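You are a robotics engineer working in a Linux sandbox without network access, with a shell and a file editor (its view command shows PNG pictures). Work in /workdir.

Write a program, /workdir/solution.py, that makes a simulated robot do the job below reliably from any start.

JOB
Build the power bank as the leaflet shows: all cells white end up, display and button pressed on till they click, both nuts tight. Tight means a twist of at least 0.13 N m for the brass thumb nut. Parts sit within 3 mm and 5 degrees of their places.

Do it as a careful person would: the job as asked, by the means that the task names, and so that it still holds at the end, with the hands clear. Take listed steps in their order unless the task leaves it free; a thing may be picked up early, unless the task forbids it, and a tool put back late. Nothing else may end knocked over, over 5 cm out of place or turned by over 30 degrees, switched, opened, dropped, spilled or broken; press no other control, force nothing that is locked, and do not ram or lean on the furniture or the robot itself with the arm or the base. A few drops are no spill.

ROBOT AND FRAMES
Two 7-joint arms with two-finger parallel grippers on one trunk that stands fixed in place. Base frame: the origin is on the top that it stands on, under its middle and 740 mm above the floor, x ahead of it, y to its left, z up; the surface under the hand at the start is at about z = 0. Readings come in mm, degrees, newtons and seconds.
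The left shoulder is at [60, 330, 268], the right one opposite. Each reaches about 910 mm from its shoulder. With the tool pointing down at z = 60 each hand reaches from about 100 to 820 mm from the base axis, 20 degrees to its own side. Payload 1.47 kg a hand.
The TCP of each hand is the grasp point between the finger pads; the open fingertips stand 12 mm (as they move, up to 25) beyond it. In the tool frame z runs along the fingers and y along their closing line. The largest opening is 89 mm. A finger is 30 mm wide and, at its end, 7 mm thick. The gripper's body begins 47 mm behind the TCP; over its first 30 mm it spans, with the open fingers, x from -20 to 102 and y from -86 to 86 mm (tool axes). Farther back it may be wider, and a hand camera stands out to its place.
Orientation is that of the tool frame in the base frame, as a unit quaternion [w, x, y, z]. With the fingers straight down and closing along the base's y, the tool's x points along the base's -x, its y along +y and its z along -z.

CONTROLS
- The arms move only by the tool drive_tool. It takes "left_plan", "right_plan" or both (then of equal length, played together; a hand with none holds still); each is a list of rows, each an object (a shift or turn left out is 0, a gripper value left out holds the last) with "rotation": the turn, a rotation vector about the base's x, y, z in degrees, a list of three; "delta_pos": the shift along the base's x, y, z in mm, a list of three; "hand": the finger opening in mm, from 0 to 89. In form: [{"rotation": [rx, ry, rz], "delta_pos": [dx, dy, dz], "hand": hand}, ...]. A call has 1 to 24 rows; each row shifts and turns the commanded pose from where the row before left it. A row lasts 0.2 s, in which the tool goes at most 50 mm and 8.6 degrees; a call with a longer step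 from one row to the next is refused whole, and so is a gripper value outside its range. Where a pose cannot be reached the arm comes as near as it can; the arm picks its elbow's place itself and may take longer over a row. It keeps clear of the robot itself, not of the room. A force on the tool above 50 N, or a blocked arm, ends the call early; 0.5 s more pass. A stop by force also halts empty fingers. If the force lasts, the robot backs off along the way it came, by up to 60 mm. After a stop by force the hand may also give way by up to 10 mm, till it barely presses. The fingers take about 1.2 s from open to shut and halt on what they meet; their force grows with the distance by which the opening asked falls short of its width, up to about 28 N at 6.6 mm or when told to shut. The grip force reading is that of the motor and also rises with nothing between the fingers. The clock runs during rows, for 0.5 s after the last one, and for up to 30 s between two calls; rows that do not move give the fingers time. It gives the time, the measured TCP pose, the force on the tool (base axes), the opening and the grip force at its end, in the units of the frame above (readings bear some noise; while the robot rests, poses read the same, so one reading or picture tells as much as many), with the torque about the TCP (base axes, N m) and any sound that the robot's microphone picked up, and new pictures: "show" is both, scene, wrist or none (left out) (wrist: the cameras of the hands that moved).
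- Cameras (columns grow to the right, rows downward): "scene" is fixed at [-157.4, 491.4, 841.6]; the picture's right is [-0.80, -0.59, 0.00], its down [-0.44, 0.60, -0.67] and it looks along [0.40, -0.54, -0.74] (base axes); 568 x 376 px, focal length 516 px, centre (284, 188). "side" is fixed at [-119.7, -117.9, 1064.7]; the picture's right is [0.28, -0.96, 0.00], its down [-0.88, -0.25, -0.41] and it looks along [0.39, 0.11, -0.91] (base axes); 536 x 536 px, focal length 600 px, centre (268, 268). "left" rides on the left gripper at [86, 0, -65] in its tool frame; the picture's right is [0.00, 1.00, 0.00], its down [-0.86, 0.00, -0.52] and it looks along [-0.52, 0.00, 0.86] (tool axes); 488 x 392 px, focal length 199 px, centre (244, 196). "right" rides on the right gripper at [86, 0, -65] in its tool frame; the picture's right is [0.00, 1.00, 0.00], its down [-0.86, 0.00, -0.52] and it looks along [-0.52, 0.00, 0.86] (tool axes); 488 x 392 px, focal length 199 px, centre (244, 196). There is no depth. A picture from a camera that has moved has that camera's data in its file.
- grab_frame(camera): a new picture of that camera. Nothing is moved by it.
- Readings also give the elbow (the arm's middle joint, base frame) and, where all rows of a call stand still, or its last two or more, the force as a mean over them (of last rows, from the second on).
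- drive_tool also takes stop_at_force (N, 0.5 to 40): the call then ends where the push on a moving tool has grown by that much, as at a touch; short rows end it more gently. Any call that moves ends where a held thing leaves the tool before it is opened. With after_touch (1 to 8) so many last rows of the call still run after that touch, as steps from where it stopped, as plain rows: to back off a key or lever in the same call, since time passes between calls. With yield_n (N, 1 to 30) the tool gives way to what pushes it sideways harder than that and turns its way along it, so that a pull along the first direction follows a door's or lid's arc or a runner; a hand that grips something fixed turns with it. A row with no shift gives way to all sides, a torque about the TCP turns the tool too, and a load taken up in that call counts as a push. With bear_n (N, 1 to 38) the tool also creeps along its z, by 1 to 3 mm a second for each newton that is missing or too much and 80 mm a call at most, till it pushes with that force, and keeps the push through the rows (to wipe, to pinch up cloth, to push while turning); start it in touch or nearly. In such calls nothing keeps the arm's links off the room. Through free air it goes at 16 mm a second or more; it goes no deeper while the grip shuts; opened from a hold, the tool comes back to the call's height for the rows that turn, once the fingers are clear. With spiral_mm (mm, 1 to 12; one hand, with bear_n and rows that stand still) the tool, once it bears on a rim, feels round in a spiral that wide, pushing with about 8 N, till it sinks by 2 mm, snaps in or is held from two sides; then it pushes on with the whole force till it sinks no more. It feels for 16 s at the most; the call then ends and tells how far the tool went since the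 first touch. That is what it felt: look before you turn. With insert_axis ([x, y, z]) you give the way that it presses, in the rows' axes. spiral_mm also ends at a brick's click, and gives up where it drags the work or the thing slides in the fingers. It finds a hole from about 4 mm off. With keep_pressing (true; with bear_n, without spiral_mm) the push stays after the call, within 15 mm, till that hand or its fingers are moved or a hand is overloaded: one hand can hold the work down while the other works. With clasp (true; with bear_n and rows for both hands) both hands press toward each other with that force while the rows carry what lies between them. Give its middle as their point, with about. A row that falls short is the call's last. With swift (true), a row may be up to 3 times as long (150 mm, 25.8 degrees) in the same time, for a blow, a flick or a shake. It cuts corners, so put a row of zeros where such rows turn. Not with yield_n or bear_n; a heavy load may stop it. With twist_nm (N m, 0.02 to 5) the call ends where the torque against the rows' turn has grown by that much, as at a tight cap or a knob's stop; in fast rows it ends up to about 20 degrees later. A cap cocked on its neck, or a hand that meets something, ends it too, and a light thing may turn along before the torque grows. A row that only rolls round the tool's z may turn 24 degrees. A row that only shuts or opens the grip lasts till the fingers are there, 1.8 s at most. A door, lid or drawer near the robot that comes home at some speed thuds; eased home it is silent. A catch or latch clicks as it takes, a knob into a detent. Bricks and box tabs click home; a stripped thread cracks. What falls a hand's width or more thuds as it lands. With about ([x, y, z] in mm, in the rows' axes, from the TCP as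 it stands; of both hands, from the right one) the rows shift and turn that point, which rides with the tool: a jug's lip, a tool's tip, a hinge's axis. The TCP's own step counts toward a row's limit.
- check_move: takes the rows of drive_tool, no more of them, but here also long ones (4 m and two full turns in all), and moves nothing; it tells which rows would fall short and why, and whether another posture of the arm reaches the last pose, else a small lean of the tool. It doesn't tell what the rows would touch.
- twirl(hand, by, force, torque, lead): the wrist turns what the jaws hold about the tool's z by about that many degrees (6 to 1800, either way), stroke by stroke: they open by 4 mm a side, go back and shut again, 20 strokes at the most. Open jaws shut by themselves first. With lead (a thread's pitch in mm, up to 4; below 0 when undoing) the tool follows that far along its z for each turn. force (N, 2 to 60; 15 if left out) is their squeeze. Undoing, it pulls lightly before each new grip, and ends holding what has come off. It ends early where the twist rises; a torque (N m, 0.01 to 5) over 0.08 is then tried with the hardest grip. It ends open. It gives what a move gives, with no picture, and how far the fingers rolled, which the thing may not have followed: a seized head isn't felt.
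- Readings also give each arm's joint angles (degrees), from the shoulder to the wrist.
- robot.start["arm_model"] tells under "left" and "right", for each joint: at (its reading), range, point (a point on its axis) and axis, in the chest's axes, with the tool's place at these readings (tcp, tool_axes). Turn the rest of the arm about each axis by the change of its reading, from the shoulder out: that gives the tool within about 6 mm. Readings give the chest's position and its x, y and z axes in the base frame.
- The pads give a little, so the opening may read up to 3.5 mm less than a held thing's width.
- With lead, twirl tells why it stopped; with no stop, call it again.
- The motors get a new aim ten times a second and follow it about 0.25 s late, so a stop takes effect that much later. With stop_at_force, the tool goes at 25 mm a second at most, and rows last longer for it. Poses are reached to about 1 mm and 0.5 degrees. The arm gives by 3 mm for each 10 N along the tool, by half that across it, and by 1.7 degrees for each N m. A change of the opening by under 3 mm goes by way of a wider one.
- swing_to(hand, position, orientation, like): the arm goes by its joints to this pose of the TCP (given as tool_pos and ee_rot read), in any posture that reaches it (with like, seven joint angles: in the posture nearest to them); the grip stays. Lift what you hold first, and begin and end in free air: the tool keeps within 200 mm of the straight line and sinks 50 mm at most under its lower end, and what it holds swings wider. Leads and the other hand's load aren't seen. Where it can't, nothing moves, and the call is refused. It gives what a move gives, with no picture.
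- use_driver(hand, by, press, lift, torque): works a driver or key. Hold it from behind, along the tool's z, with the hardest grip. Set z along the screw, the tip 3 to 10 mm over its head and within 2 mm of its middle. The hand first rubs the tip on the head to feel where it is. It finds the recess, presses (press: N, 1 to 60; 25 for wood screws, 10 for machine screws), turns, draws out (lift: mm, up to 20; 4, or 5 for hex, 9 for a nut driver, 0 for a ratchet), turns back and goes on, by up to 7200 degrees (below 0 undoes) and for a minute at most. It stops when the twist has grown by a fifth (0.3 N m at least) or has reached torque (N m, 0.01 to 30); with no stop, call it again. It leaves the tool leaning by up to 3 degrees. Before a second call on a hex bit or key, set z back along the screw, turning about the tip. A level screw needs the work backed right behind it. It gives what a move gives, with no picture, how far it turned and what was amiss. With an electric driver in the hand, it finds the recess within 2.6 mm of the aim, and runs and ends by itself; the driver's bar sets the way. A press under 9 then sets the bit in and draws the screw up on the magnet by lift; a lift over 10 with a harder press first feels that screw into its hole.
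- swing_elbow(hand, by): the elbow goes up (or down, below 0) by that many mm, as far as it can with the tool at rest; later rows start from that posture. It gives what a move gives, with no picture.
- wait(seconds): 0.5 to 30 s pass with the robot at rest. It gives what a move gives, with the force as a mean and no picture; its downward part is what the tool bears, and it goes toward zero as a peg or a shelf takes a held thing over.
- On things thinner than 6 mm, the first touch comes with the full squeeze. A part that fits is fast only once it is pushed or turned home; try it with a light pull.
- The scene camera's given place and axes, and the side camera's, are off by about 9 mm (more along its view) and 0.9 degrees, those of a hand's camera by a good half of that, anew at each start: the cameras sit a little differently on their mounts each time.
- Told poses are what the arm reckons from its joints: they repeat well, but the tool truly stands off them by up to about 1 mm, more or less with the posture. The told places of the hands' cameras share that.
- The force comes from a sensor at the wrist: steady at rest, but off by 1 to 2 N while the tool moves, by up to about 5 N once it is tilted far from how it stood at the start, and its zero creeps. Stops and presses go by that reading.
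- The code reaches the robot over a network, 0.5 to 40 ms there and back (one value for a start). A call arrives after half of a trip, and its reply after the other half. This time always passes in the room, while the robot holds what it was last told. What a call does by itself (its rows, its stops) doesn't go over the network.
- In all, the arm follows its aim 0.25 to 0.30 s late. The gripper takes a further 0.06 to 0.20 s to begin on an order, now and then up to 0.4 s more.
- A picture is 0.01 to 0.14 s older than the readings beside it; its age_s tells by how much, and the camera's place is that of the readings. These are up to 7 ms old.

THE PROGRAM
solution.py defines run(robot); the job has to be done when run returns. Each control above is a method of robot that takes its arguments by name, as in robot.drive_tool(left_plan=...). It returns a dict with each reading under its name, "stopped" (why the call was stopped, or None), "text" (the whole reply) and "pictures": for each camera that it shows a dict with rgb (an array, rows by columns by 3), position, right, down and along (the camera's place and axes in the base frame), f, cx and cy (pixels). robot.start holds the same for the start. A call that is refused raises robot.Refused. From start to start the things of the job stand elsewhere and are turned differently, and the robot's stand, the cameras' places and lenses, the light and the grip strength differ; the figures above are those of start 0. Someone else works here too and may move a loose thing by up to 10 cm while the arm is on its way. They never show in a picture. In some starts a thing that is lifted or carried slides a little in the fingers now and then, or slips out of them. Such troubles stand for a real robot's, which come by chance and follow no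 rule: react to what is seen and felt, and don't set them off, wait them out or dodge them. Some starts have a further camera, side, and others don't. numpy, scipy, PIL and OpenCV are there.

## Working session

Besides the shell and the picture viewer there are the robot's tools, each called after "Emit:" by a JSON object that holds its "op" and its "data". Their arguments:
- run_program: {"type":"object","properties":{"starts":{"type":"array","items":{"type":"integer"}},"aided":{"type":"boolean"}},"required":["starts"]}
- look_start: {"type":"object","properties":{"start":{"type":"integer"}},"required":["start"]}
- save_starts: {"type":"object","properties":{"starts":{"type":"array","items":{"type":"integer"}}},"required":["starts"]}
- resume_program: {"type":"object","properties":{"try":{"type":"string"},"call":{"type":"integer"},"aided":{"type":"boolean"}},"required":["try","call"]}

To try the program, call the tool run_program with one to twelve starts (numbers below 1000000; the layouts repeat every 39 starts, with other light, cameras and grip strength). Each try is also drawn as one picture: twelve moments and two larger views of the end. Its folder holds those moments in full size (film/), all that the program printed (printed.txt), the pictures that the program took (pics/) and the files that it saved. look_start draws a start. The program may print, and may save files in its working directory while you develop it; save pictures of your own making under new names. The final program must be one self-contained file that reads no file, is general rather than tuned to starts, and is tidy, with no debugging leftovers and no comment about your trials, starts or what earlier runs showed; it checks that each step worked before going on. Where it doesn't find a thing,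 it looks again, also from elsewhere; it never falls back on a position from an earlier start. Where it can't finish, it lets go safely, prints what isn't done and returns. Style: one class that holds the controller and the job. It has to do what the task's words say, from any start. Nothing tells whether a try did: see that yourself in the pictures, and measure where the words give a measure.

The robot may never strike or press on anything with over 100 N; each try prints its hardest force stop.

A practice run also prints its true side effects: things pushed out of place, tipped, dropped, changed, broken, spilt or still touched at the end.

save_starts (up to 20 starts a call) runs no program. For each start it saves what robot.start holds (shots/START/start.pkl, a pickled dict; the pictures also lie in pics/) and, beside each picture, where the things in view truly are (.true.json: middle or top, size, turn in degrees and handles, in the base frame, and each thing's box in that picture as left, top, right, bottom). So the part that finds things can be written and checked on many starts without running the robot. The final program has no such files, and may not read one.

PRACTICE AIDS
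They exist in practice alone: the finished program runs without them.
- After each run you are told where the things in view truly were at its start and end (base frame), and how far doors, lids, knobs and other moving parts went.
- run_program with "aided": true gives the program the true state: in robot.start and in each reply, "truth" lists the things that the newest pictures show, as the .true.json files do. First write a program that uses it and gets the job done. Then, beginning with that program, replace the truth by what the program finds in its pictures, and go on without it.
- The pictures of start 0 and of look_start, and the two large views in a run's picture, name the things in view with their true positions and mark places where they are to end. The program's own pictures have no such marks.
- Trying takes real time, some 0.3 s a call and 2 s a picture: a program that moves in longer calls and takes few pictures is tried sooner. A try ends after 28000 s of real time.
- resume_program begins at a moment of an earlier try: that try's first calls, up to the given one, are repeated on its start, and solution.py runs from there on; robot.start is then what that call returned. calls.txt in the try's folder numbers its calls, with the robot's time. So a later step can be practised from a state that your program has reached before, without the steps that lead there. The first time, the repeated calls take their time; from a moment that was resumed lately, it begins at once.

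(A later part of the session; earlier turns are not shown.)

```bash
cd /workdir; sed -n 1,290p src/70_handling.py
```

```text
    # ------------------------------------------------------------------ choosing how to hold a part

    def solids(self, things):
        return [solid for thing in things for solid in placed(thing.pose, thing.kind.solids)]

    def others(self, but):
        return self.solids(thing for thing in self.things + self.built if thing is not but)

    def obstacles(self, but=None):
        return self.others(but) + self.room + self.posts()

    def column_gaps(self, tool, opening, obstacles, stops=(0,), upright=np.inf):
        """The gripper's gap to the obstacles on its way down, for each of some heights above a pose."""
        shape = hand_shape(opening)
        way = np.array([lifted(tool, rise, upright) for rise in np.r_[stops, max(stops) + RISES]])
        gaps = gap_to(obstacles, apply(way, shape.centres), shape.radii, 12.0)
        gaps = np.minimum(gaps, (apply(way, shape.bulk[:, :3])[..., 2] - shape.bulk[:, 3]).min(1) - 3)
        return np.minimum.accumulate(gaps[::-1])[::-1][:len(stops)]

    def best_approach(self, hand, options, shape, near):
        """Of options for coming down, the cheapest that the arm can follow, with the arm's posture at its top."""
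        best = np.inf, None, None
        for option in sorted(options, key=lambda option: option.cost):
            if option.cost + 0.8 < best[0]:
                cost, posture = self.best_posture(hand, option.way, shape, near)
                best = min(best, (option.cost + cost, option, posture), key=lambda entry: entry[0])
        return best

    def pick_options(self, thing, grip, flat=False):
        """Ways to come down on a thing with a grip; with flat, also ways that take no heed of its lean."""
        kind, obstacles, options = thing.kind, self.obstacles(thing), []
        load, hull = load_balls(kind, inverse(grip.pose)), gripper_hull(grip.width + 9)
        leans = [(0, np.eye(4))] + [(3, as_if_flat(thing))] * int(flat and tilt_of(thing.pose) > 3)
        ways = ways_round(kind) if kind.part is kind else [np.eye(4)]
        for extra, turned in [(extra, lean @ way) for extra, lean in leans for way in ways]:
            tool = thing.pose @ turned @ grip.pose
            way = [above(tool, grip.hanging, kind.upright), lifted(tool, kind.upright), tool]
            if tilt_of(tool) > 15 and gap_to(obstacles, apply(np.array(poses_between(way[1], way[0], 15, 9)),
                                                              load[:, :3]), load[:, 3]).min() < 2:
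                continue
            plays = [play for play in (9, 5)
                     if self.column_gaps(tool, grip.width + play, self.solids([thing]), upright=kind.upright)[0] > 0]
            gaps = [self.column_gaps(tool, grip.width + play, obstacles, upright=kind.upright)[0] for play in plays]
            costs = [(1.5 * (play == 5) + 0.06 * max(0, 12 - gap) ** 2, play)
                     for play, gap in zip(plays, gaps) if gap > 0.8]
            extra += 2 * max(0, 5 - gap_between(apply(tool, hull[:, :3]), hull[:, 3], *self.feet()))
            for failed in thing.failed:
                extra += 4 * (distance(tool, failed) < 20) * (1 + (tool[:3, 0] @ failed[:3, 0] > 0.9))
            if costs:
                options.append(SimpleNamespace(cost=min(costs)[0] + extra, way=way, turned=turned,
                                               opening=grip.width + min(costs)[1]))
        return options

    def place_options(self, load, goals, but=None):
        obstacles, options, drops = self.obstacles(but), [], np.arange(load.kind.drop + 1)
        for goal in [goal @ turned for goal in goals for turned in ways_round(load.kind)]:
            gaps = self.column_gaps(goal @ inverse(load.in_hand), load.grip.width + 5, obstacles, drops)
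            costs = 0.05 * np.maximum(0, 8 - gaps) ** 2 + 5 * np.maximum(0, 1.5 - gaps)
            drop = np.argmin(costs + 0.6 * drops)
            tool = shift(z=drop) @ goal @ inverse(load.in_hand)
            if gaps[drop] > -0.5 and tool[2, 2] < 0:
                cost = costs[drop] + 0.1 * drop + (self.standing_up_cost(goal) if load.kind is FALLEN_CELL else 0)
                way = [above(tool, load.grip.hanging), tool]
                options.append(SimpleNamespace(cost=cost, way=way, goal=goal, drop=drop))
        return options

    def standing_up_cost(self, pose):
        """How hard it would be to take a fallen cell from that pose with the grip that stands it up."""
        grip = FALLEN_CELL.grips[0]
        picks = self.pick_options(SimpleNamespace(kind=FALLEN_CELL, pose=pose, failed=[]), grip)
        return min(self.best_approach(hand, picks, hand_shape(grip.width + 9), self.joints(hand))[0] for hand in HANDS)

    def plan(self, thing, spots=None):
        """The best hand and grip with which to take the thing to a free seat, or else to one of the spots."""
        best, kind = SimpleNamespace(cost=np.inf), thing.kind
        goals = self.free_seats(kind.part) if spots is None else spots
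        for grip in [grip for grip in kind.grips if grip.fits or spots is not None]:
            if grip.cost + 2 > best.cost:
                break
            load = SimpleNamespace(kind=grip.carries, grip=grip, in_hand=inverse(grip.pose) @ grip.stance)
            picks = self.pick_options(thing, grip, spots is not None)
            places = self.place_options(load, goals, thing) if picks else []
            for hand in HANDS if places else []:
                cost, pick, posture = self.best_approach(hand, picks, hand_shape(grip.width + 9), self.joints(hand))
                if grip.cost + cost < best.cost:
                    rest, place, _ = self.best_approach(hand, places, hand_shape(grip.width + 5, load), posture)
                    if grip.cost + cost + rest < best.cost:
                        best = SimpleNamespace(cost=grip.cost + cost + rest, thing=thing, hand=hand, grip=grip,
                                               spots=spots, posture=posture, turned=pick.turned,
                                               opening=pick.opening, goal=place.goal)
        return best

    def free_seats(self, kind):
        return [self.built[0].pose @ seat for seat in kind.seats
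                if not any(part.kind is kind and distance(part.seat, seat) < 1 for part in self.built)]

    def strain(self, points):
        """For each hand, how awkward it is to work at the points: close to its foot, far off, or by the camera post."""
        spans = np.array([np.linalg.norm((points - self.arms[hand].foot)[..., :2], axis=-1) for hand in HANDS])
        return (np.maximum(0, 290 - spans) / 15 + np.maximum(0, spans - 630) ** 2 / 1000
                + np.maximum(0, 170 - np.linalg.norm(points[..., :2], axis=-1)) / 20)

    def free_spots(self, kind, cost):
        """Some poses on bare table at which a part has room; cost rates the places of its ends, lower being better."""
        points = map_points((60, -720, 560, 360))
        bare = colour_shares(self.overview, points, [BLUE])[0] > 0.6
        for solid in self.vacated:
            bare |= depth_outside(solid, points + (0, 0, 1)) < 10
        for solid in self.obstacles():
            bare &= depth_outside(solid, points + (0, 0, 1)) > 0
        room = cv2.distanceTransform(np.pad(bare, 1).astype(np.uint8), cv2.DIST_L2, 5)[1:-1, 1:-1] * MAP_STEP
        yaws = np.arange(0, 180, 15 if kind.turns else 180)
        poses = np.array([shift(x, y) for x, y in grid(np.arange(120, 501, 10), np.arange(-660, 301, 10))])
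        poses = (poses[:, None] @ np.array([turn(z=yaw) for yaw in yaws])).reshape(-1, 4, 4)
        ends = apply(poses, grid(np.linspace(-1, 1, 3) * (kind.length - kind.width) / 2, [0], [0]))
        rows, columns = ((ends - points[0, 0])[..., :2] / MAP_STEP).astype(int).transpose(2, 0, 1)
        gaps = room[rows, columns].min(1) - kind.width / 2
        costs = np.where(gaps > 14, cost(ends) + np.maximum(0, 45 - gaps) / 12, np.inf)
        spots = []
        while len(spots) < 4 and costs.min() < np.inf:
            spots.append(poses[costs.argmin()])
            costs[np.linalg.norm(poses[:, :3, 3] - spots[-1][:3, 3], axis=1) < 35] = np.inf
        return spots

    def handy_spots(self, kind):
        """Free spots that both hands get to."""
        return self.free_spots(kind, lambda ends: self.strain(ends).max(-1).sum(0))

    def choose(self, kind):
        """The plan for the next thing to pick up: a part to fit, or one that first has to go to a handier spot."""
        things = sorted((thing for thing in self.things if thing.kind.part is kind),
                        key=lambda thing: distance(thing.pose, self.built[0].pose) + 300 * len(thing.failed))
        plans = []
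        for thing in things:
            plans.append(self.plan(thing))
            if plans[-1].cost < EASY_COST:
                return plans[-1]
        for thing in things[:2]:
            def apart(other, thing=thing):
                return min(distance(other.pose, thing.pose) - thing.kind.length / 2,
                           distance(other.pose, self.built[0].pose) - BASE.length / 2) - other.kind.length / 2

            near = [other for other in self.things if other.kind.part in PARTS and other is not thing]
            for other in [thing] + [other for other in sorted(near, key=apart)[:3] if apart(other) < 80]:
                detour = self.plan(other, self.handy_spots(other.kind))
                if detour.cost + 2 < min(plan.cost for plan in plans):
                    as_it_is = dict(vars(other))
                    other.kind, other.pose = detour.grip.carries, detour.goal
                    rest = EASY_COST if other is thing and thing.kind is FALLEN_CELL else self.plan(thing).cost
                    if rest == np.inf and other is not thing:
                        rest = self.plan(thing, self.handy_spots(thing.kind)).cost + EASY_COST
                    vars(other).update(as_it_is)
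                    detour.cost += rest
                    plans.append(detour)
        return min(plans, key=lambda plan: plan.cost)

    def choose_for_base(self):
        """A plan to move the base if the arms that get to the parts can hardly work on it where it is, or None."""
        base = next(thing for thing in self.things if thing.kind is BASE)
        fetching = self.strain(np.array([(250, 0, 0)] + [thing.pose[:3, 3] for thing in self.things
                                                         if thing.kind in PARTS[1:]]))
        fetching -= fetching.min(0)

        def cost(ends):
            working = self.strain(ends).max(-1)
            return (fetching[:, None] + working[..., None]).min(0).max(-1)

        def cost_at(pose):
            return cost(apply(pose, [(-31, 0, 0), (31, 0, 0)])[None])[0]

        trace("base", cost_at(base.pose))
        if cost_at(base.pose) > 3.5 and len(base.failed) < 3:
            for spot in self.free_spots(BASE, cost):
                plan = self.plan(base, [spot])
                if plan.cost < np.inf and cost_at(spot) < cost_at(base.pose) - 1.5:
                    return plan
        return None

    # ------------------------------------------------------------------ picking up and putting down

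    def pick(self, plan):
        thing, hand, kind, grip = plan.thing, plan.hand, plan.thing.kind, plan.grip
        clear = max((top_of(kind) if grip.tips > kind.height else kind.height) - grip.tips + 12, 25)

        def tool(height):
            return lifted(thing.pose @ plan.turned @ grip.pose, height, kind.upright)

        def feel_down(height, force, mm):
            return self.feel(hand, (tool(height) - self.aims[hand])[:3, 3], force, mm)

        thing.failed.append(tool(0))
        self.travel(hand, plan.posture, above(tool(0), grip.hanging, kind.upright), plan.opening)
        views = [self.look(hand)]
        self.refit(thing, views, 3)
        self.move(hand, above(tool(0), grip.hanging, kind.upright))
        leeway = shift(*(-8 * tool(0)[:3, 2] * (1, 1, 0)))
        if not self.can_move(hand, leeway @ tool(kind.upright), leeway @ tool(0)):
            raise RuntimeError("the arm cannot get down to the %s that way" % kind.name)
        self.creep(hand, tool(clear))
        self.refit(thing, views + [self.look(hand)], 1.5)
        self.move(hand, tool(clear))
        if not (any(feel_down(height, 3, 3) for height in sorted({kind.upright, 3}, reverse=True))
                or feel_down(-4 if kind is PLATE and thing.pose[2, 3] < 3 else 0, 2, 1)):
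            self.close_in(hand, tool(0))
        short = (self.tool(hand) - tool(0))[2, 3]
        trace("down", (self.tool(hand) - tool(0))[:3, 3])
        if short > 2.5 or np.linalg.norm((self.tool(hand) - tool(0))[:2, 3]) > 4.5:
            raise RuntimeError("something is in the way of the fingers")
        self.set_opening(hand, grip.width - 2)
        self.set_opening(hand, 0)
        trace("grip", short, self.width(hand), self.force(hand))
        if not -4.5 < self.width(hand) - grip.width < 2:
            self.set_opening(hand, plan.opening)
            raise RuntimeError("the grip on the %s failed" % kind.name)
        self.forget(thing)
        self.vacated += [] if kind.leans or kind.part is CELL else self.solids([thing])
        self.take_hold(hand, thing.pose @ plan.turned, grip, plan.spots)
        way = [lifted(self.aims[hand], height, kind.upright) for height in (3, 10, 20, 35)]
        way += poses_between(way[-1], above(self.aims[hand], grip.hanging, kind.upright), 25, 8)
        stopped = self.drive(hand, way)
        if stopped:
            raise RuntimeError(stopped)

    def close_in(self, hand, target):
        """Close to an arm's foot the robot holds a slanting hand off. It gets nearest by going down first, then in."""
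        for axes in ((0, 0, 1), (1, 1, 0)):
            if np.linalg.norm((self.tool(hand) - target)[:2, 3]) > 2:
                self.aims[hand] = self.tool(hand)
                self.feel(hand, (target - self.aims[hand])[:3, 3] * axes, 2, 1)
                self.aims[hand] = self.tool(hand)

    def take_hold(self, hand, pose, grip, spots=None):
        """Notes that the fingers have shut on a part; with spots, it is bound for one of them and not for its seat."""
        in_hand = inverse(self.tool(hand)) @ pose
        in_hand[1, 3] = inverse(grip.pose)[1, 3]
        self.loads[hand] = SimpleNamespace(kind=grip.carries, grip=grip, spots=spots, slipped=False,
                                           in_hand=in_hand @ grip.stance, gripped=in_hand @ grip.stance)

    def rise(self, hand):
        load = self.loads[hand]
        clear = above(self.aims[hand], load.grip.hanging if load else 0)
        if distance(clear, self.aims[hand]) > 2:
            self.move(hand, clear, mm=25)

    def back_out(self, hand):
        """Rises on a clear way that the arm can take: straight up, along the fingers, or leaning and turning."""
        load, start, shape = self.loads[hand], self.aims[hand], self.shape(hand)
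        hanging = load.grip.hanging if load else 0
        if distance(above(start, hanging), start) < 2:
            return
        inward = (self.arms[hand].foot - start[:3, 3]) * (1, 1, 0)
        targets = [above(start, hanging, 0)] * int(tilt_of(start) > 15) + [
            shift(*(lean * inward / np.linalg.norm(inward))) @ above(start, hanging) @ turn(z=yaw)
            for lean, yaw in grid((0, 25, -25, 50), (0, 25, -25, 50, -50))]

        def scrapes(target):
            way = np.array([start] + poses_between(start, target, 5, 5))
            gaps = gap_to(self.obstacles(), apply(way, shape.centres), shape.radii)
            return gaps.min() < min(gaps[0], 2) - 1

        for target in sorted(targets, key=lambda target: target is not targets[0] and scrapes(target)):
            if self.can_move(hand, target):
                return self.move(hand, target, mm=15)
        raise RuntimeError("the %s hand cannot rise" % hand)

    def carry(self, hand, goals):
        """Brings the held part over the handiest of the goals; gives that and how far above it to let go."""
        load, shape = self.loads[hand], self.shape(hand)
        options = self.place_options(load, goals)
        _, option, posture = self.best_approach(hand, options, shape, self.joints(hand))
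        if option is None:
            load.spots = self.handy_spots(load.kind) + self.free_spots(load.kind, lambda ends: self.strain(ends)[
                HANDS.index(hand)].max(-1))
            raise RuntimeError("the %s cannot be brought there as it is held" % load.kind.name)
        self.travel(hand, posture, option.way[0])
        return option.goal, option.drop

    def release(self, hand):
        self.set_opening(hand, self.loads[hand].grip.width + 5)
        self.loads[hand] = None

    def put_down(self, hand):
        """Stands the held part on a free spot of the table."""
        load = self.loads[hand]
        goal, _ = self.carry(hand, load.spots or [])
        load.spots = [spot for spot in load.spots if distance(spot, goal) > 1]
        view = self.look(hand)
        self.watch(view)
        self.refit_load(hand, view, 0.15)
        self.creep(hand, shift(z=12) @ goal @ inverse(load.in_hand))
```

```bash
cd /workdir; sed -n 291,560p src/70_handling.py; cat exp_fall.py exp_run.py build.sh; cat we6.py
```

```text
        self.feel(hand, (0, 0, -20), 2, 1)
        self.things.append(SimpleNamespace(kind=load.kind, pose=goal, failed=[]))
        self.release(hand)
        self.rise(hand)
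        self.refit(self.things[-1], [self.look(hand)], 3)

    # ------------------------------------------------------------------ fitting a part

    def held_height(self, hand, frame):
        """How high the underside of the held part is in the assembly."""
        return (inverse(frame) @ self.tool(hand) @ self.loads[hand].in_hand)[2, 3]

    def lower(self, hand, frame, height, mm):
        """Lowers the held part toward a height in the assembly till it bears on something; gives the height reached."""
        if self.held_height(hand, frame) > height + 0.5:
            self.feel(hand, (0, 0, height - self.held_height(hand, frame)), 2.5, mm)
        trace("lower", height, self.held_height(hand, frame), self.force(hand))
        return self.held_height(hand, frame)

    def work_down(self, hand, frame, height, enough, mm, forces):
        """Lowers the held part toward a height, and eases it on with each force in turn where it sticks too early."""
        for force in forces:
            if self.lower(hand, frame, height, mm) < enough:
                return True
            self.ease_down(hand, force)
            trace("eased", self.held_height(hand, frame), self.force(hand))
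        return self.held_height(hand, frame) < enough

    def insert(self, hand, frame, seat, drop):
        """Pushes the lined-up part home; tells whether it got there. A nut only comes to rest on its rod."""
        kind, home = self.loads[hand].kind, seat[2, 3]
        if kind in (BUTTON, DISPLAY):
            self.lower(hand, frame, home - 4, 0.7)
            for force in (4, 6, 9):
                if "snap" not in self.heard:
                    self.ease_down(hand, force)
                    trace("eased", self.held_height(hand, frame), self.force(hand))
            return "snap" in self.heard
        if kind is NUT:
            self.work_down(hand, frame, home, home, 0.7, [3])
            return home + 2 < self.held_height(hand, frame) < kind.entry - 0.5
        return (self.work_down(hand, frame, kind.entry - 5, kind.entry - 3.8, 0.7, (4, 6))
                and self.work_down(hand, frame, home + (drop or -3), home + kind.drop + 1.7, 2.5, (4, 6, 9)))

    def install(self, hand):
        """Fits the held part to the assembly, lets go of it and checks that it sits."""
        load = self.loads[hand]
        kind, base = load.kind, self.built[0].pose
        goal, drop = self.carry(hand, self.free_seats(kind))
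        seat = inverse(base) @ goal
        views = [self.look_from(hand, ASIDE)]
        self.refit_load(hand, views[0])
        self.sight_assembly(views)
        hover = shift(z=max(kind.entry + 12 - seat[2, 3], 25)) @ seat
        self.move(hand, above(self.built[0].pose @ hover @ inverse(load.in_hand), load.grip.hanging))
        self.heard = ""
        for attempt, offset in enumerate(SEARCH_OFFSETS):
            self.creep(hand, self.built[0].pose @ hover @ inverse(load.in_hand))
            views.append(self.look(hand))
            self.refit_load(hand, views[-1], 0.05 if attempt == 1 else 0.25)
            self.sight_assembly(views)
            frame = self.fit_assembly([part for part in self.built if part.kind is kind.guide], views, 0.5)[0]
            lined_up = frame @ shift(z=kind.entry + 3.5 - seat[2, 3]) @ seat @ shift(*offset)
            self.settle(hand, lined_up @ inverse(load.in_hand), load.in_hand[:3, 3])
            if self.insert(hand, frame, seat, drop):
                break
            self.move(hand, shift(z=hover[2, 3] - self.held_height(hand, frame)) @ self.aims[hand], mm=10)
            views = []
        else:
            load.spots = self.handy_spots(kind)
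            raise RuntimeError("the %s does not go on" % kind.name)
        self.add_part(kind, seat)
        try:
            if kind is NUT:
                self.tighten(hand, frame)
        finally:
            self.release(hand)
        self.rise(hand)
        self.check_seat(hand)

    def add_part(self, kind, seat):
        """Notes a fitted part. The board may go on either way round; it then sets the way for all others."""
        self.built.append(SimpleNamespace(kind=kind, seat=seat, pose=self.built[0].pose @ seat, failed=[], tight=False))
        if kind is BOARD and seat[0, 0] < 0:
            for part in self.built[1:]:
                part.seat = turn(z=180) @ part.seat
            self.move_assembly(self.built[0].pose @ turn(z=180))

    def check_seat(self, hand):
        """Looks whether the last part has stayed in its seat. If it turns up on the table, it counts as loose again."""
        part = self.built[-1]
        if not (self.is_seated(part.kind, part.seat, self.look(hand))
                or self.is_seated(part.kind, part.seat, self.look_from(hand, ASIDE))):
            self.built.pop()
            count = len(self.things)
            self.search(part.kind, part.pose)
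            if len(self.things) == count:
                self.built.append(part)

    def twirl(self, hand, degrees):
        stopped = self.call("twirl", hand=hand, by=degrees, lead=np.copysign(NUT_PITCH, degrees),
                            torque=NUT_TORQUE)["stopped"]
        self.aims[hand] = self.tool(hand)
        return stopped

    def bears_twist(self, hand):
        """Measures whether the nut between the fingers bears more twist than is asked for."""
        self.set_opening(hand, 0)
        turns = [self.aims[hand] @ turn(z=angle) for angle in np.arange(0.5, 12.1, 0.5)]
        return "torque grew" in (self.drive(hand, turns, twist_nm=NUT_TORQUE - 0.02) or "")

    def tighten(self, hand, frame):
        """Runs the nut down its rod till it is tight on the lid. One that jams higher up is undone and started anew."""
        home = NUT.seats[0][2, 3]
        for _ in range(6):
            if self.twirl(hand, 1800) and self.bears_twist(hand):
                trace("tight", self.held_height(hand, frame))
                if self.held_height(hand, frame) < home + 4:
                    return
                self.twirl(hand, -900)
                self.set_opening(hand, 0)
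                self.ease_down(hand, 3)
            if self.held_height(hand, frame) < home - 3:
                break
        raise RuntimeError("the nut does not come tight")

    def check_nut(self, nut):
        """Takes hold of a nut on its rod once more, tries its twist, and tightens it if it gives."""
        grip = NUT.grips[0]
        options, shape = self.pick_options(nut, grip), hand_shape(grip.width + 9)
        (_, option, posture), hand = min(((self.best_approach(hand, options, shape, self.joints(hand)), hand)
                                          for hand in HANDS), key=lambda entry: entry[0][0])
        if option is None:
            raise RuntimeError("the nut is out of reach")
        nut.failed.append(option.way[-1])
        self.travel(hand, posture, option.way[0], option.opening)
        views = [self.look_from(hand, ASIDE), self.look_from(hand, [np.negative(ASIDE[0])])]
        self.sight_assembly(views)
        frame = self.built[0].pose
        pose = max((fit(NUT.edges, shift(z=z) @ nut.pose, views, (0.4, 0.4, 1.5, 0.01, 0.01, 0.01), self.others(nut))
                    for z in (0, 3, 6)), key=lambda result: result[1])[0]
        trace("nut", pose[2, 3])
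        self.move(hand, shift(z=25) @ pose @ option.turned @ grip.pose)
        self.settle(hand, shift(z=12) @ pose @ option.turned @ grip.pose, (0, 0, 0))
        self.feel(hand, (0, 0, -12), 3, 2)
        self.take_hold(hand, pose @ option.turned, grip)
        try:
            if not (self.bears_twist(hand) and pose[2, 3] < nut.seat[2, 3] + 3):
                self.tighten(hand, frame)
            nut.tight = abs(self.width(hand) - grip.width) < 4
        finally:
            self.release(hand)
        self.rise(hand)

    # ------------------------------------------------------------------ the job

    def advance(self, kind):
        """Fits a part of the kind, or brings it or something in its way to a handier spot."""
        hand = next((hand for hand in HANDS if self.loads[hand]), None)
        if hand is None:
            if not any(thing.kind.part is kind for thing in self.things):
                self.search(kind)
            if not any(thing.kind.part is kind for thing in self.things):
                raise RuntimeError("no %s is found" % kind.name)
            plan = self.choose_for_base() if kind is BASE else self.choose(kind)
            if plan is None:
                base = next(thing for thing in self.things if thing.kind is BASE)
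                self.forget(base)
                self.built.append(SimpleNamespace(kind=BASE, seat=np.eye(4), pose=base.pose))
                return
            if plan.cost == np.inf:
                raise RuntimeError("no %s is within reach" % kind.name)
            trace("plan", plan.thing.kind.name, plan.hand, plan.cost, plan.opening, tilt_of(plan.grip.pose), plan.grip.width, plan.spots and plan.goal[:2, 3])
            hand = plan.hand
            self.pick(plan)
        if self.loads[hand].spots is None:
            self.install(hand)
        else:
            self.put_down(hand)

    def recover(self):
        """After a step went wrong: brings the hands up, and looks for what they have lost."""
        self.call("wait", seconds=1.5)
        for hand in HANDS:
            load, self.aims[hand] = self.loads[hand], self.tool(hand)
            lost = load and (load.slipped or abs(self.width(hand) - load.grip.width) > 5)
            if lost:
                self.loads[hand] = None
            self.back_out(hand)
            if lost:
                self.find_lost(hand, load.kind.part)

    def find_lost(self, hand, kind):
        """A part that slipped out of the fingers lies on the table, or has fallen into a seat below them."""
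        tool = self.tool(hand)
        for goal in self.free_seats(kind) if self.built and kind not in (BASE, BUTTON, DISPLAY) else []:
            seat = inverse(self.built[0].pose) @ goal
            if np.linalg.norm((goal - tool)[:2, 3]) < 45 and self.is_seated(kind, seat, self.look(hand)):
                return self.add_part(kind, seat)
        return self.search(kind, tool)

    def persist(self, step, done):
        """Repeats a step till it is done, taking it up again after any trouble; tells whether it got done."""
        troubled = False
        for _ in range(ATTEMPTS):
            if done():
                return True
            try:
                if troubled:
                    self.recover()
                troubled = False
                if not done():
                    step()
            except (RuntimeError, ValueError, self.robot.Refused) as trouble:
                print("Trouble: %s." % trouble)
                troubled = True
        return done()

    def count(self, kind):
        return sum(part.kind is kind for part in self.built)

    def fit_part(self, kind):
        before = self.count(kind)
        return self.persist(lambda: self.advance(kind), lambda: self.count(kind) > before)

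    def assemble(self):
        """Goes through the leaflet's steps; gives what is not done."""
        for step, kind in enumerate(PARTS):
            while self.count(kind) < kind.count:
                if not self.fit_part(kind):
                    return [kind.name for kind in PARTS[step:]]
        return ["tightening a nut" for nut in self.built[-NUT.count:]
                if not self.persist(lambda nut=nut: self.check_nut(nut), lambda nut=nut: nut.tight)]

    def clear_hands(self):
        """Puts down what the hands still hold, and stands the arms upright."""
        self.recover()
        for hand in HANDS:
            if self.loads[hand]:
                self.put_down(hand)
        for hand in HANDS:
            self.park(hand)

    def build(self):
        left_over = ["everything"]
        try:
            self.survey()
            left_over = self.assemble()
        finally:
            self.persist(self.clear_hands, lambda: all(self.is_parked(hand) and not self.loads[hand] for hand in HANDS))
            print("Not done: %s." % ", ".join(left_over) if left_over else "The power bank is built.")


def run(robot):
    PowerBankBuilder(robot).build()
def _which(robot):
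    for n in range(39):
        s=_pickle.load(open('/workdir/shots/%d/start.pkl'%n,'rb'))
        if np.abs(np.array(s['right_tool_pos'])-robot.start['right_tool_pos']).max()<0.3 and np.abs(np.array(s['left_tool_pos'])-robot.start['left_tool_pos']).max()<0.3: return n
def _load(robot,n):
    f=sorted(_glob.glob('/workdir/runs/03[789]_start%d/state_*.pkl'%n),key=lambda p:(-int(p.split('/')[-2][:3]),p))[0]
    b=_restore(robot,f); _sync(b,0); b.tag=''; b.heard=''
    b.room=room_from(b.overview); b.take_stock(b.overview,PARTS,b.table_area())
    if not b.built:
        base=next(t for t in b.things if t.kind is BASE); b.forget(base); b.built.append(SimpleNamespace(kind=BASE,seat=np.eye(4),pose=base.pose))
    return b
def _truth(b,word,near):
    b.call('wait',seconds=1); r=b.robot.grab_frame(camera='scene')
    ts=[t for t in r.get('truth',[]) if word in str(t.get('name',t))]
    tprint('TRUTH',[(t.get('centre'),t.get('yaw'),t.get('tilt')) for t in ts if np.linalg.norm(np.array(t.get('centre',(0,0)))[:2]-near[:2,3])<70])
def _detours(b,kind):
    state=SimpleNamespace(done=False)
    def step():
        hand=next((h for h in HANDS if b.loads[h]),None)
        if hand is None:
            if not any(t.kind.part is kind for t in b.things): b.search(kind)
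            if not any(t.kind.part is kind for t in b.things): raise RuntimeError('not found')
            plan=b.choose(kind)
            if plan.cost==np.inf: raise RuntimeError('out of reach')
            tprint('  plan',plan.thing.kind.name,_p(plan.thing.pose),plan.hand,round(plan.cost,1),round(tilt_of(plan.grip.pose)),plan.grip.width,plan.spots and _p(plan.goal),b.readings.get('time'))
            if plan.spots is None: state.done=True; return
            hand=plan.hand; b.pick(plan)
        b.put_down(hand); _truth(b,kind.name.split()[-1],b.things[-1].pose)
    tprint('RESULT',kind.name,b.persist(step,lambda:state.done))
def _topple(b,rng):
    t=next(t for t in b.things if t.kind is CELL); g0=FALLEN_CELL.grips[0]
    grip=SimpleNamespace(**{**vars(g0),'pose':inverse(ON_ITS_SIDE)@g0.pose,'carries':FALLEN_CELL,'stance':inverse(ON_ITS_SIDE),'tips':36})
    keep=CELL.grips; CELL.grips=[grip]; b.standing_up_cost=lambda pose:rng.uniform(0,8)
    try:
        plan=b.plan(t,b.free_spots(FALLEN_CELL,lambda e:b.strain(e).max(-1).min(0)/3+3*rng.uniform(size=len(e))))
        tprint('  lay',plan.cost,plan.hand,_p(plan.goal)); b.pick(plan); b.put_down(plan.hand)
    finally: CELL.grips=keep; del b.standing_up_cost
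    t=b.things.pop(); _truth(b,'cell',t.pose); b.find_lost(plan.hand,CELL)
def _probe(b):
    t=next(t for t in b.things if t.kind is BUTTON); h='right'; out=np.array([1.,0,0])
    for slant in (-42,42,50):
        g=lambda s:t.pose@shift(0,0,4+abs(s)/20)@turn(z=180*(s<0))@DOWN@turn(y=s)@shift(10*np.sign(s),0,-tip_reach(11.2))
        T=g(slant); A=above(shift(25)@T,4,3); cost,q=b.best_posture(h,[A,shift(25)@T],hand_shape(16.2))
        tprint('slant',slant,cost,q)
        if q is None: continue
        for op in (20.2,16.2):
            b.travel(h,q,A,op)
            for s in {-42:(-35,-42,-46),42:(42,),50:(50,58,66)}[slant]:
              for yaw in (0,20,-20):
                G=shift(*t.pose[:3,3])@turn(z=yaw)@shift(*-t.pose[:3,3])@g(s)
                line=[stepped(b.aims[h],*[v*k for v in step_between(b.aims[h],shift(18)@G)]) for k in np.linspace(0,1,5)]+[shift(18-1.5*i)@G for i in range(1,21)]
                rows=[dict(zip(('delta_pos','rotation'),[v.tolist() for v in step_between(p,r)])) for p,r in zip(line,line[1:])]
                tprint('PROBE',s,yaw,op,b.robot.check_move(**{h+'_plan':rows})['text'][:330].replace('\n',' '))
def _near(b):
    t=min((t for t in b.things if t.kind in PARTS),key=lambda t:min(np.linalg.norm(t.pose[:2,3]-a.foot[:2]) for a in b.arms.values()))
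    clone=SimpleNamespace(**{**vars(t.kind),'name':'other'}); clone.part=clone
    for o in b.things:
        if o.kind is t.kind and o is not t: o.kind=clone
    _detours(b,t.kind)
def run(robot):
    import traceback
    n=_which(robot); b=_load(robot,n); rng=np.random.default_rng(n+100)
    try:
        if n in (16,26): _detours(b,BOARD)
        elif n==21: _detours(b,LID)
        elif n==11: _detours(b,BUTTON)
        elif n in (20,35,36,9): _near(b)
        else:
            cells=sorted((t for t in b.things if t.kind is CELL),key=lambda t:b.plan(t).cost)
            clone=SimpleNamespace(**{**vars(CELL),'name':'cell2'}); clone.part=clone
            for t in cells[1:]: t.kind=clone
            for k in range(2):
                if b.readings.get('time',0)>200 or not any(t.kind is CELL for t in b.things): break
                tprint('=== topple',k,b.readings.get('time')); _topple(b,rng); _detours(b,CELL)
    except Exception as e:
        tprint(traceback.format_exc()); _print('CRASH',repr(e)[:100])
    finally: _save(b); tprint('end',b.ncall,b.readings.get('time'),'cpu %.0f'%_time.process_time())
def run(robot):
    import traceback
    b=PowerBankBuilder(robot)
    try: b.build()
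    except Exception as e:
        tprint(traceback.format_exc()); _print('CRASH',repr(e)[:100])
    finally: _save(b); tprint('end',b.ncall,b.readings.get('time'),'cpu %.0f'%_time.process_time())
#!/bin/bash
cd /workdir; cat src/*.py > core.py
if [ -n "$1" ]; then cat core.py dev.py "$@" > solution.py; else cp core.py solution.py; fi
python3 -m py_compile solution.py && wc -l solution.py; date
from off import *
from off import _print,_p
import pickle
out=[];tiles=[]
ang=np.radians(np.arange(0,360,30))
for run in sorted(glob.glob('runs/051_start*'))+['runs/044_start31','runs/044_start37','runs/044_start28','runs/043_start28']:
    for e in lg.entries(run):
        if e['tag'] not in('cell','') or e['load'] or ('051' in run and e['tag']==''): continue
        r=e['readings']; h=e['cam']
        if not 20<r[h+'_gripper_width']<30: continue
        v=lg.view(globals(),e,[])
        T=v.tool; 
        if tilt_of(T)>3: 
            c=T[:3,3]+T[:3,2]*((60-T[2,3])/T[2,2]) if '051' in run else T[:3,3]
            c=min((c,T[:3,3]),key=lambda c:-fit_lying(CELL,shift(*c[:2]),[v],5)[1])
        else: c=T[:3,3]
        pose,s,n=fit_lying(CELL,shift(*c[:2]),[v],4)
        top=apply(pose,[(0,0,65)])
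        if s<0.28 or colour_map(v,apply(pose,[(0,0,40)])[None])[0,0]!=PURPLE or (tilt_of(T)<3 and T[2,3]>70 and np.linalg.norm((pose-T)[:2,3])>6): continue
        rings=np.array([[(r*np.cos(t),r*np.sin(t),64.7) for t in ang] for r in (1.5,5.5,8.3)])
        c=sample(v.image,project(v,apply(pose,rings))[0]); table=np.median(v.image[v.colours==BLUE],0)
        rel=np.log(np.maximum(np.median(c,1),1e-3)/table)[:,1]
        out.append((run[-3:],e['n'],round(T[2,3]),round(rel[1],2),round(rel[1]-rel[0],2),round(float(np.median(c[1,:,1])),2)))
        px=project(v,top)[0][0]; half=int(14*v.focus/np.linalg.norm(v.pose[:3,3]-top[0]))+1; sc=48/half
        im=cv2.warpAffine(v.rgb,np.array([[sc,0,sc*(half-px[0])],[0,sc,sc*(half-px[1])]],float),(96,96),flags=cv2.INTER_CUBIC)
        cv2.putText(im,'%s %d'%out[-1][:2],(0,10),0,0.35,(255,255,0)); cv2.putText(im,'%.1f %.1f'%out[-1][3:5],(0,92),0,0.4,(0,255,0)); tiles.append(im)
o=np.argsort([x[3]+2*x[4] for x in out]); _print(len(out),np.percentile([x[3] for x in out],[0,5,10,50,100]),np.percentile([x[4] for x in out],[0,5,10,50,100]))
tiles=[tiles[i] for i in o[:64]]
cv2.imwrite('v/we.png',np.vstack([np.hstack(tiles[i:i+16]) for i in range(0,len(tiles),16)])[...,::-1])
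```

```bash
cd /workdir; for f in we3.py we4.py we5.py lg.py off.py dev.py; do echo "### $f"; cat $f; done; ls runs | tr '\n' ' ' | tail -c 1500
```

```text
### we3.py
from off import *
from off import _print,_p
import off,pickle
exec(open('exp_fall.py').read(),vars(off))
n=31
s=pickle.load(open('shots/%d/start.pkl'%n,'rb')); b=off._load(SimpleNamespace(start=s),n)
CASES=(('044_start31',shift(239.7,-629.6)@turn(z=28.7),35,53),('044_start28',shift(400.7,100.8)@turn(z=195.9),36,97),('044_start37',shift(459.8,-648.8)@turn(z=166.8),35,56),('044_start37',shift(189.9,220.1)@turn(z=270.5),114,135))
for run,pose,a,z in CASES:
    for e in lg.entries('runs/'+run):
        if a<=e['n']<=z:
            v=lg.view(globals(),e,b.posts())
            p2=fit_lying(FALLEN_CELL,pose,[v],1.5)[0]
            for end in (1,-1):
                ang=np.radians(np.arange(0,360,30))
                mid=np.array([end*32.5,0,9.05])
                ray=v.pose[:3,3]-apply(pose,[mid])[0]; facing=end*ray@pose[:3,0]/np.linalg.norm(ray)
                if facing<0.25: continue
                out=[]
                for P in (pose,p2):
                    rings=np.array([[mid+r*np.array([0,np.cos(t),np.sin(t)]) for t in ang] for r in (1,3,5.2)])
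                    px,ins=project(v,apply(P,rings.reshape(-1,3)))
                    c=sample(v.image,px.reshape(3,-1,2))
                    table=np.median(v.image[v.colours==BLUE],0)
                    rel=np.log(np.maximum(c.mean(1),1e-3)/table)
                    sleeve=sample(v.image,project(v,apply(P,grid([end*20,end*10],(-3,0,3),[17])))[0][None]).mean((0,1))
                    out+=['ring-ctr %.2f'%(rel[2,1]-rel[0,1]),'G %.2f'%rel[2,1],'R %.2f'%rel[2,0],'R-B %.2f'%(rel[2,0]-rel[2,2]),'|']
                _print(run[-2:],e['n'],'WHITE' if end>0 else 'metal','f%.2f d%.0f'%(facing,np.linalg.norm(ray)),*out)
### we4.py
from off import *
from off import _print,_p
import off,pickle
exec(open('exp_fall.py').read(),vars(off))
n=31
s=pickle.load(open('shots/%d/start.pkl'%n,'rb')); b=off._load(SimpleNamespace(start=s),n)
CASES=(('044_start31',shift(239.7,-629.6)@turn(z=28.7),35,53),('044_start28',shift(400.7,100.8)@turn(z=195.9),36,97),('044_start37',shift(459.8,-648.8)@turn(z=166.8),35,56),('044_start37',shift(189.9,220.1)@turn(z=270.5),114,120))
for run,pose,a,z in CASES:
    _print(run,[round(white_end(SimpleNamespace(pose=pose),[lg.view(globals(),e,b.posts())],[]),2) for e in lg.entries('runs/'+run) if a<=e['n']<=z])
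import json
for n in (28,29,31,32,33,34,37,38):
    s=pickle.load(open('shots/%d/start.pkl'%n,'rb')); b=off._load(SimpleNamespace(start=s),n)
    _print(n,[(t.kind.name,t.pose[:2,3].round()) for t in b.things+b.built if np.linalg.norm(t.pose[:2,3]-(150,-330))<200])
### we5.py
from off import *
from off import _print,_p
CASES=(('051_start396',shift(254,13,21)@turn(z=85.1)@turn(y=-4),190,235),('051_start400',shift(253.6,230.5,16)@turn(z=90.4),380,470))
tiles=[]
for run,pose,a,z in CASES:
    for e in lg.entries('runs/'+run):
        if a<=e['n']<=z:
            v=lg.view(globals(),e,[])
            px,ins=project(v,apply(pose,[(0,0,9),(32.5,0,9),(-32.5,0,9)]))
            if not ins.all(): continue
            c=px[0].round().astype(int); half=28; sc=4
            im=cv2.warpAffine(v.rgb,np.array([[sc,0,sc*(half-c[0])],[0,sc,sc*(half-c[1])]],float),(2*half*sc,)*2,flags=cv2.INTER_CUBIC)
            cv2.circle(im,tuple(((px[1]-c+half)*sc).round().astype(int).tolist()),1,(0,255,0),-1)
            cv2.putText(im,'%s %d %.2f'%(run[-3:],e['n'],white_end(SimpleNamespace(pose=pose),[v],[])),(2,14),0,0.5,(255,255,0))
            tiles.append(im)
tiles=tiles[:28]
while len(tiles)%7: tiles.append(np.zeros_like(tiles[0]))
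cv2.imwrite('v/we.png',np.vstack([np.hstack(tiles[i:i+7]) for i in range(0,len(tiles),7)])[...,::-1])
### lg.py
import pickle,glob,cv2,numpy as np
from types import SimpleNamespace
def entries(run):
    log=pickle.load(open(run+'/log.pkl','rb')); fs=sorted(f for f in glob.glob(run+'/pics/*.png'))
    fs=[f for f in fs if f.endswith(('left.png','right.png'))]; fs=sorted(fs,key=lambda f:int(f.split('/')[-1].split('_')[0]))[-len(log):]
    for e,f in zip(log,fs): e['file']=f
    return log
def view(g,e,posts=()):
    K={k.name:k for k in g['PARTS']}
    pic=dict(e['pic'],rgb=cv2.imread(e['file'])[...,::-1])
    B=g['PowerBankBuilder']; b=B.__new__(B); b.readings=e['readings']; b.mounts={e['cam']:e['mount']}; b.posts=lambda:list(posts)
    b.loads={e['cam']:e['load'] and SimpleNamespace(kind=K[e['load'][0]],in_hand=e['load'][1])}
    v=b.view(e['cam'],pic); v.file=e['file']; v.tag=e['tag']; v.n=e['n']; v.rgb=pic['rgb']; v.width=b.width(e['cam']); v.load=b.loads[e['cam']]
    return v
def views(g,run): return [view(g,e) for e in entries(run)]
def draw(g,v,edges,pose,scale=5,half=45,blinds=(),col=(0,255,0),centre=None):
    local=g['inverse'](pose)@v.pose; rays=local[:3,3]-edges['point']
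    f,w=(edges['face']*rays).sum(1)>0,(edges['wall']*rays).sum(1)>0
    pts=g['apply'](pose,edges['point']); keep=np.where(edges['flat'],f,f!=w)&~g['hidden'](v.pose[:3,3],pts,list(blinds))
    px,_=g['project'](v,pts); c=(px.mean(0) if centre is None else centre).round().astype(int)
    im=cv2.warpAffine(v.rgb,np.array([[scale,0,scale*(half-c[0])],[0,scale,scale*(half-c[1])]],float),(2*half*scale,)*2,flags=cv2.INTER_CUBIC)
    im=(255*(im/255.)**0.7).astype(np.uint8)
    for p in px[keep]: cv2.circle(im,tuple(((p-c+half)*scale).round().astype(int).tolist()),1,col,-1)
    return im
### off.py
import glob,sys,os
os.chdir('/workdir')
exec(open('/workdir/core.py').read()); exec(open('/workdir/dev.py').read())
import lg
def st(run,k=-1):
    fs=sorted(glob.glob('runs/%s/state_*.pkl'%run))
    f=fs[k] if abs(k)<25 else 'runs/%s/state_%04d.pkl'%(run,k)
    b=_restore(None,f,fs[0])
    if not b.overview: b.overview=[lg.view(globals(),dict(e,mount=b.mounts[e['cam']]),b.posts()) for e in lg.entries('runs/'+run) if e['tag']=='']
    return b
def show(b):
    for h in HANDS: print(' ',h,b.joints(h),_p(b.tool(h)),b.loads[h] and b.loads[h].kind.name,'gap',b.travel_gaps(h,b.joints(h)[None],b.shape(h)),b.arm_gaps(h,b.joints(h)[None],b.shape(h)))
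__all__=[k for k in globals() if not k.startswith('__')]
### dev.py
# ---- development only
import pickle as _pickle, time as _time, os as _os, glob as _glob
np.set_printoptions(suppress=True,precision=2,linewidth=170)
def _logged(cls):
    plain=cls.call
    def call(self,control,**a):
        if not hasattr(self,'log'): self.log=[]; self.ncall=0; self.tag=''
        self.ncall+=1
        j0=self.joints(a['hand']) if control=='swing_to' else None
        try: r=plain(self,control,**a)
        except self.robot.Refused as e:
            tprint('  REFUSED',self.ncall,control,str(e)[:60],np.round(a.get('like',0)))
            if control=='swing_to':
                with open('swings.txt','a') as f: _print(self.ncall,a['hand'],*np.r_[j0,a['like'],np.full(7,np.nan)].round(1),0,file=f)
            raise
        if control=='swing_to':
            with open('swings.txt','a') as f: _print(self.ncall,a['hand'],*np.r_[j0,a['like'],self.joints(a['hand'])].round(1),r['time']-self.readings.get('time',0),file=f)
        if control=='swing_to' and np.abs(self.joints(a['hand'])-a['like']).max()>15: tprint('  OFF',self.ncall,np.round(a['like']),self.joints(a['hand']).round())
        if control=='check_move' and 'fall short' in r['text']: tprint('  CHECK',self.ncall,r['text'][:330].replace('\n',' '))
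        if r.get('stopped') and 'by as much as was asked' not in r['stopped']: tprint('  STOP',self.ncall,control,r['stopped'])
        extra={k:v for k,v in r.items() if not k.startswith(HANDS+('stopped',)) and k not in('stops so far','every row is in reach','hardest press of base, trunk or arm so far','text','stopped','pictures','truth','time','taken','chest position','chest axes','head pan, tilt')}
        if extra: tprint('  extra',self.ncall,extra)
        if 'time' in r: self.readings['time']=r['time']
        for c,p in r.get('pictures',{}).items():
            self.log.append(dict(n=self.ncall,truth=r.get('truth'),load=self.loads.get(c) and (self.loads[c].kind.name,self.loads[c].in_hand),tag=self.tag,cam=c,mount=self.mounts.get(c),pic={k:v for k,v in p.items() if k!='rgb'},readings={k:v for k,v in self.readings.items() if k not in('pictures','text','truth','arm_model')}))
        self.last=r
        return r
    cls.call=call
_logged(PowerBankBuilder)
def _save(b): _pickle.dump(getattr(b,'log',[]),open('log.pkl','wb'))
_KINDS={k.name:k for k in PARTS+(RACK,TRAY,FALLEN_CELL)}
class _P(_pickle.Pickler):
    def persistent_id(self,o):
        if isinstance(o,SimpleNamespace) and hasattr(o,'edges') and _KINDS.get(getattr(o,'name',0)) is o: return o.name
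class _U(_pickle.Unpickler):
    def persistent_load(self,n): return _KINDS[n]
def _checkpoint(b,name=''):
    st={k:v for k,v in vars(b).items() if k not in('robot','log','last','overview','readings')}
    st['readings']={k:v for k,v in b.readings.items() if k not in('pictures','text','truth')}
    st['overview']=[SimpleNamespace(**{**vars(v),'image':v.image.astype(np.float16)}) for v in b.overview] if name=='survey' else None
    _P(open('state_%04d.pkl'%(0 if name=='survey' else b.ncall),'wb')).dump(st); tprint('== checkpoint',name,'call',b.ncall,'t',b.readings.get('time'))
def _restore(robot,path,first=None):
    b=PowerBankBuilder.__new__(PowerBankBuilder); vars(b).update(_U(open(path,'rb')).load()); b.robot=robot; b.log=[]; b.parked={h:arm_state(b.arms[h],PARKED)[1][0] for h in HANDS}
    if b.overview is None: b.overview=(_U(open(first,'rb')).load()['overview'] if first else []) or []
    for v in b.overview: v.image=v.image.astype(np.float32)
    return b
def _p(T): return '(%.1f %.1f %.1f y%.1f t%.1f)'%(*T[:3,3],yaw_of(T),tilt_of(T))
def _d(A,B):
    d,r=step_between(np.eye(4),inverse(A)@B); return '[%.2f %.2f %.2f|%.2f %.2f %.2f]'%(*d,*r)
QUIET=set()
_print=print
def tprint(*a,**k):
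    with open('trace.txt','a') as f: _print(*a,file=f,**k)
def print(*a,**k):
    if _os.path.basename(_os.getcwd())!='workdir': tprint('!!',*a,**k)
    _print(*a,**k)
def trace(what,*a):
    out=[]
    if what in QUIET or _os.path.basename(_os.getcwd())=='workdir' and 'all' not in QUIET: return
    if what=='slid':
        if a[2]>a[1]+0.1: tprint('  SLID' if a[0] else '  slid?',round(a[1],2),round(a[2],2),_d(a[3],a[4]))
        return
    if what=='miss': tprint('(%.1f %.1f)'%tuple(a[0]),end=''); return
    if what in('refit','assembly','target','seated'):
        t,pose,s,n=a; out=[t.kind.name.split()[-1],_p(pose),_d(t.pose,pose),'%.2f/%.0f'%(s,n)]
    elif what=='found':
        t=a[0]; out=[t.kind.name,_p(t.pose),'%.2f %.2f'%(t.support,t.match)]
    elif what=='load':
        l,pose,s,n=a; out=[_d(l.in_hand,pose),'now',_d(DOWN,pose),'%.2f/%.0f'%(s,n)]
    else: out=[np.round(x,2) if isinstance(x,(float,np.ndarray)) else x for x in a]
    (_print if 'all' in QUIET else tprint)(' ',what,*out)
def _sync(b,n):
    b.readings.update({k:v for k,v in b.robot.start.items() if k.startswith(HANDS)}); b.aims={h:b.tool(h) for h in HANDS}; b.ncall=n
def _patch(cls):
    fit_part,assemble=cls.fit_part,cls.assemble
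    def fp(self,kind):
        self.tag=kind.name.split()[-1]; tprint('---',kind.name,self.ncall,self.readings.get('time'),'cpu %.0f'%_time.process_time())
        r=fit_part(self,kind); _checkpoint(self,kind.name); return r
    def asm(self):
        if not self.built: _checkpoint(self,'survey')
        return assemble(self)
    cls.fit_part,cls.assemble=fp,asm
_patch(PowerBankBuilder)
017_start5 018_start5 019_start5 020_start5 021_start5 022_start5 023_start5 024_start5 025_start5 026_start5 027_start5 028_start5 029_start5 030_start0 030_start1 030_start2 030_start3 030_start4 030_start6 030_start7 030_start8 031_start7 032_start0 032_start1 032_start6 033_start0 033_start1 033_start6 034_start0 034_start1 034_start10 034_start11 034_start12 034_start14 034_start2 034_start3 034_start4 034_start7 034_start8 034_start9 035_start0 036_start2 037_start0 037_start1 037_start11 037_start12 037_start18 037_start19 037_start21 037_start3 037_start35 037_start4 037_start7 037_start9 038_start13 038_start15 038_start16 038_start17 038_start20 038_start22 038_start23 038_start24 038_start25 038_start26 038_start27 038_start5 039_start11 039_start19 039_start28 039_start29 039_start30 039_start31 039_start32 039_start33 039_start34 039_start36 039_start37 039_start38 040_start0 041_start1 042_start11 042_start16 042_start21 042_start22 042_start23 042_start24 042_start26 042_start28 042_start29 042_start31 042_start37 043_start11 043_start22 043_start23 043_start28 043_start31 043_start37 044_start11 044_start20 044_start28 044_start31 044_start35 044_start36 044_start37 044_start9 045_start29 045_start32 045_start34 045_start38 046_start38 047_start11 047_start35 047_start36 048_start11 049_start32 050_start11 051_start392 051_start395 051_start396 051_start398 051_start399 051_start400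 051_start401 051_start403 051_start404 051_start405 051_start407 051_start409 
```

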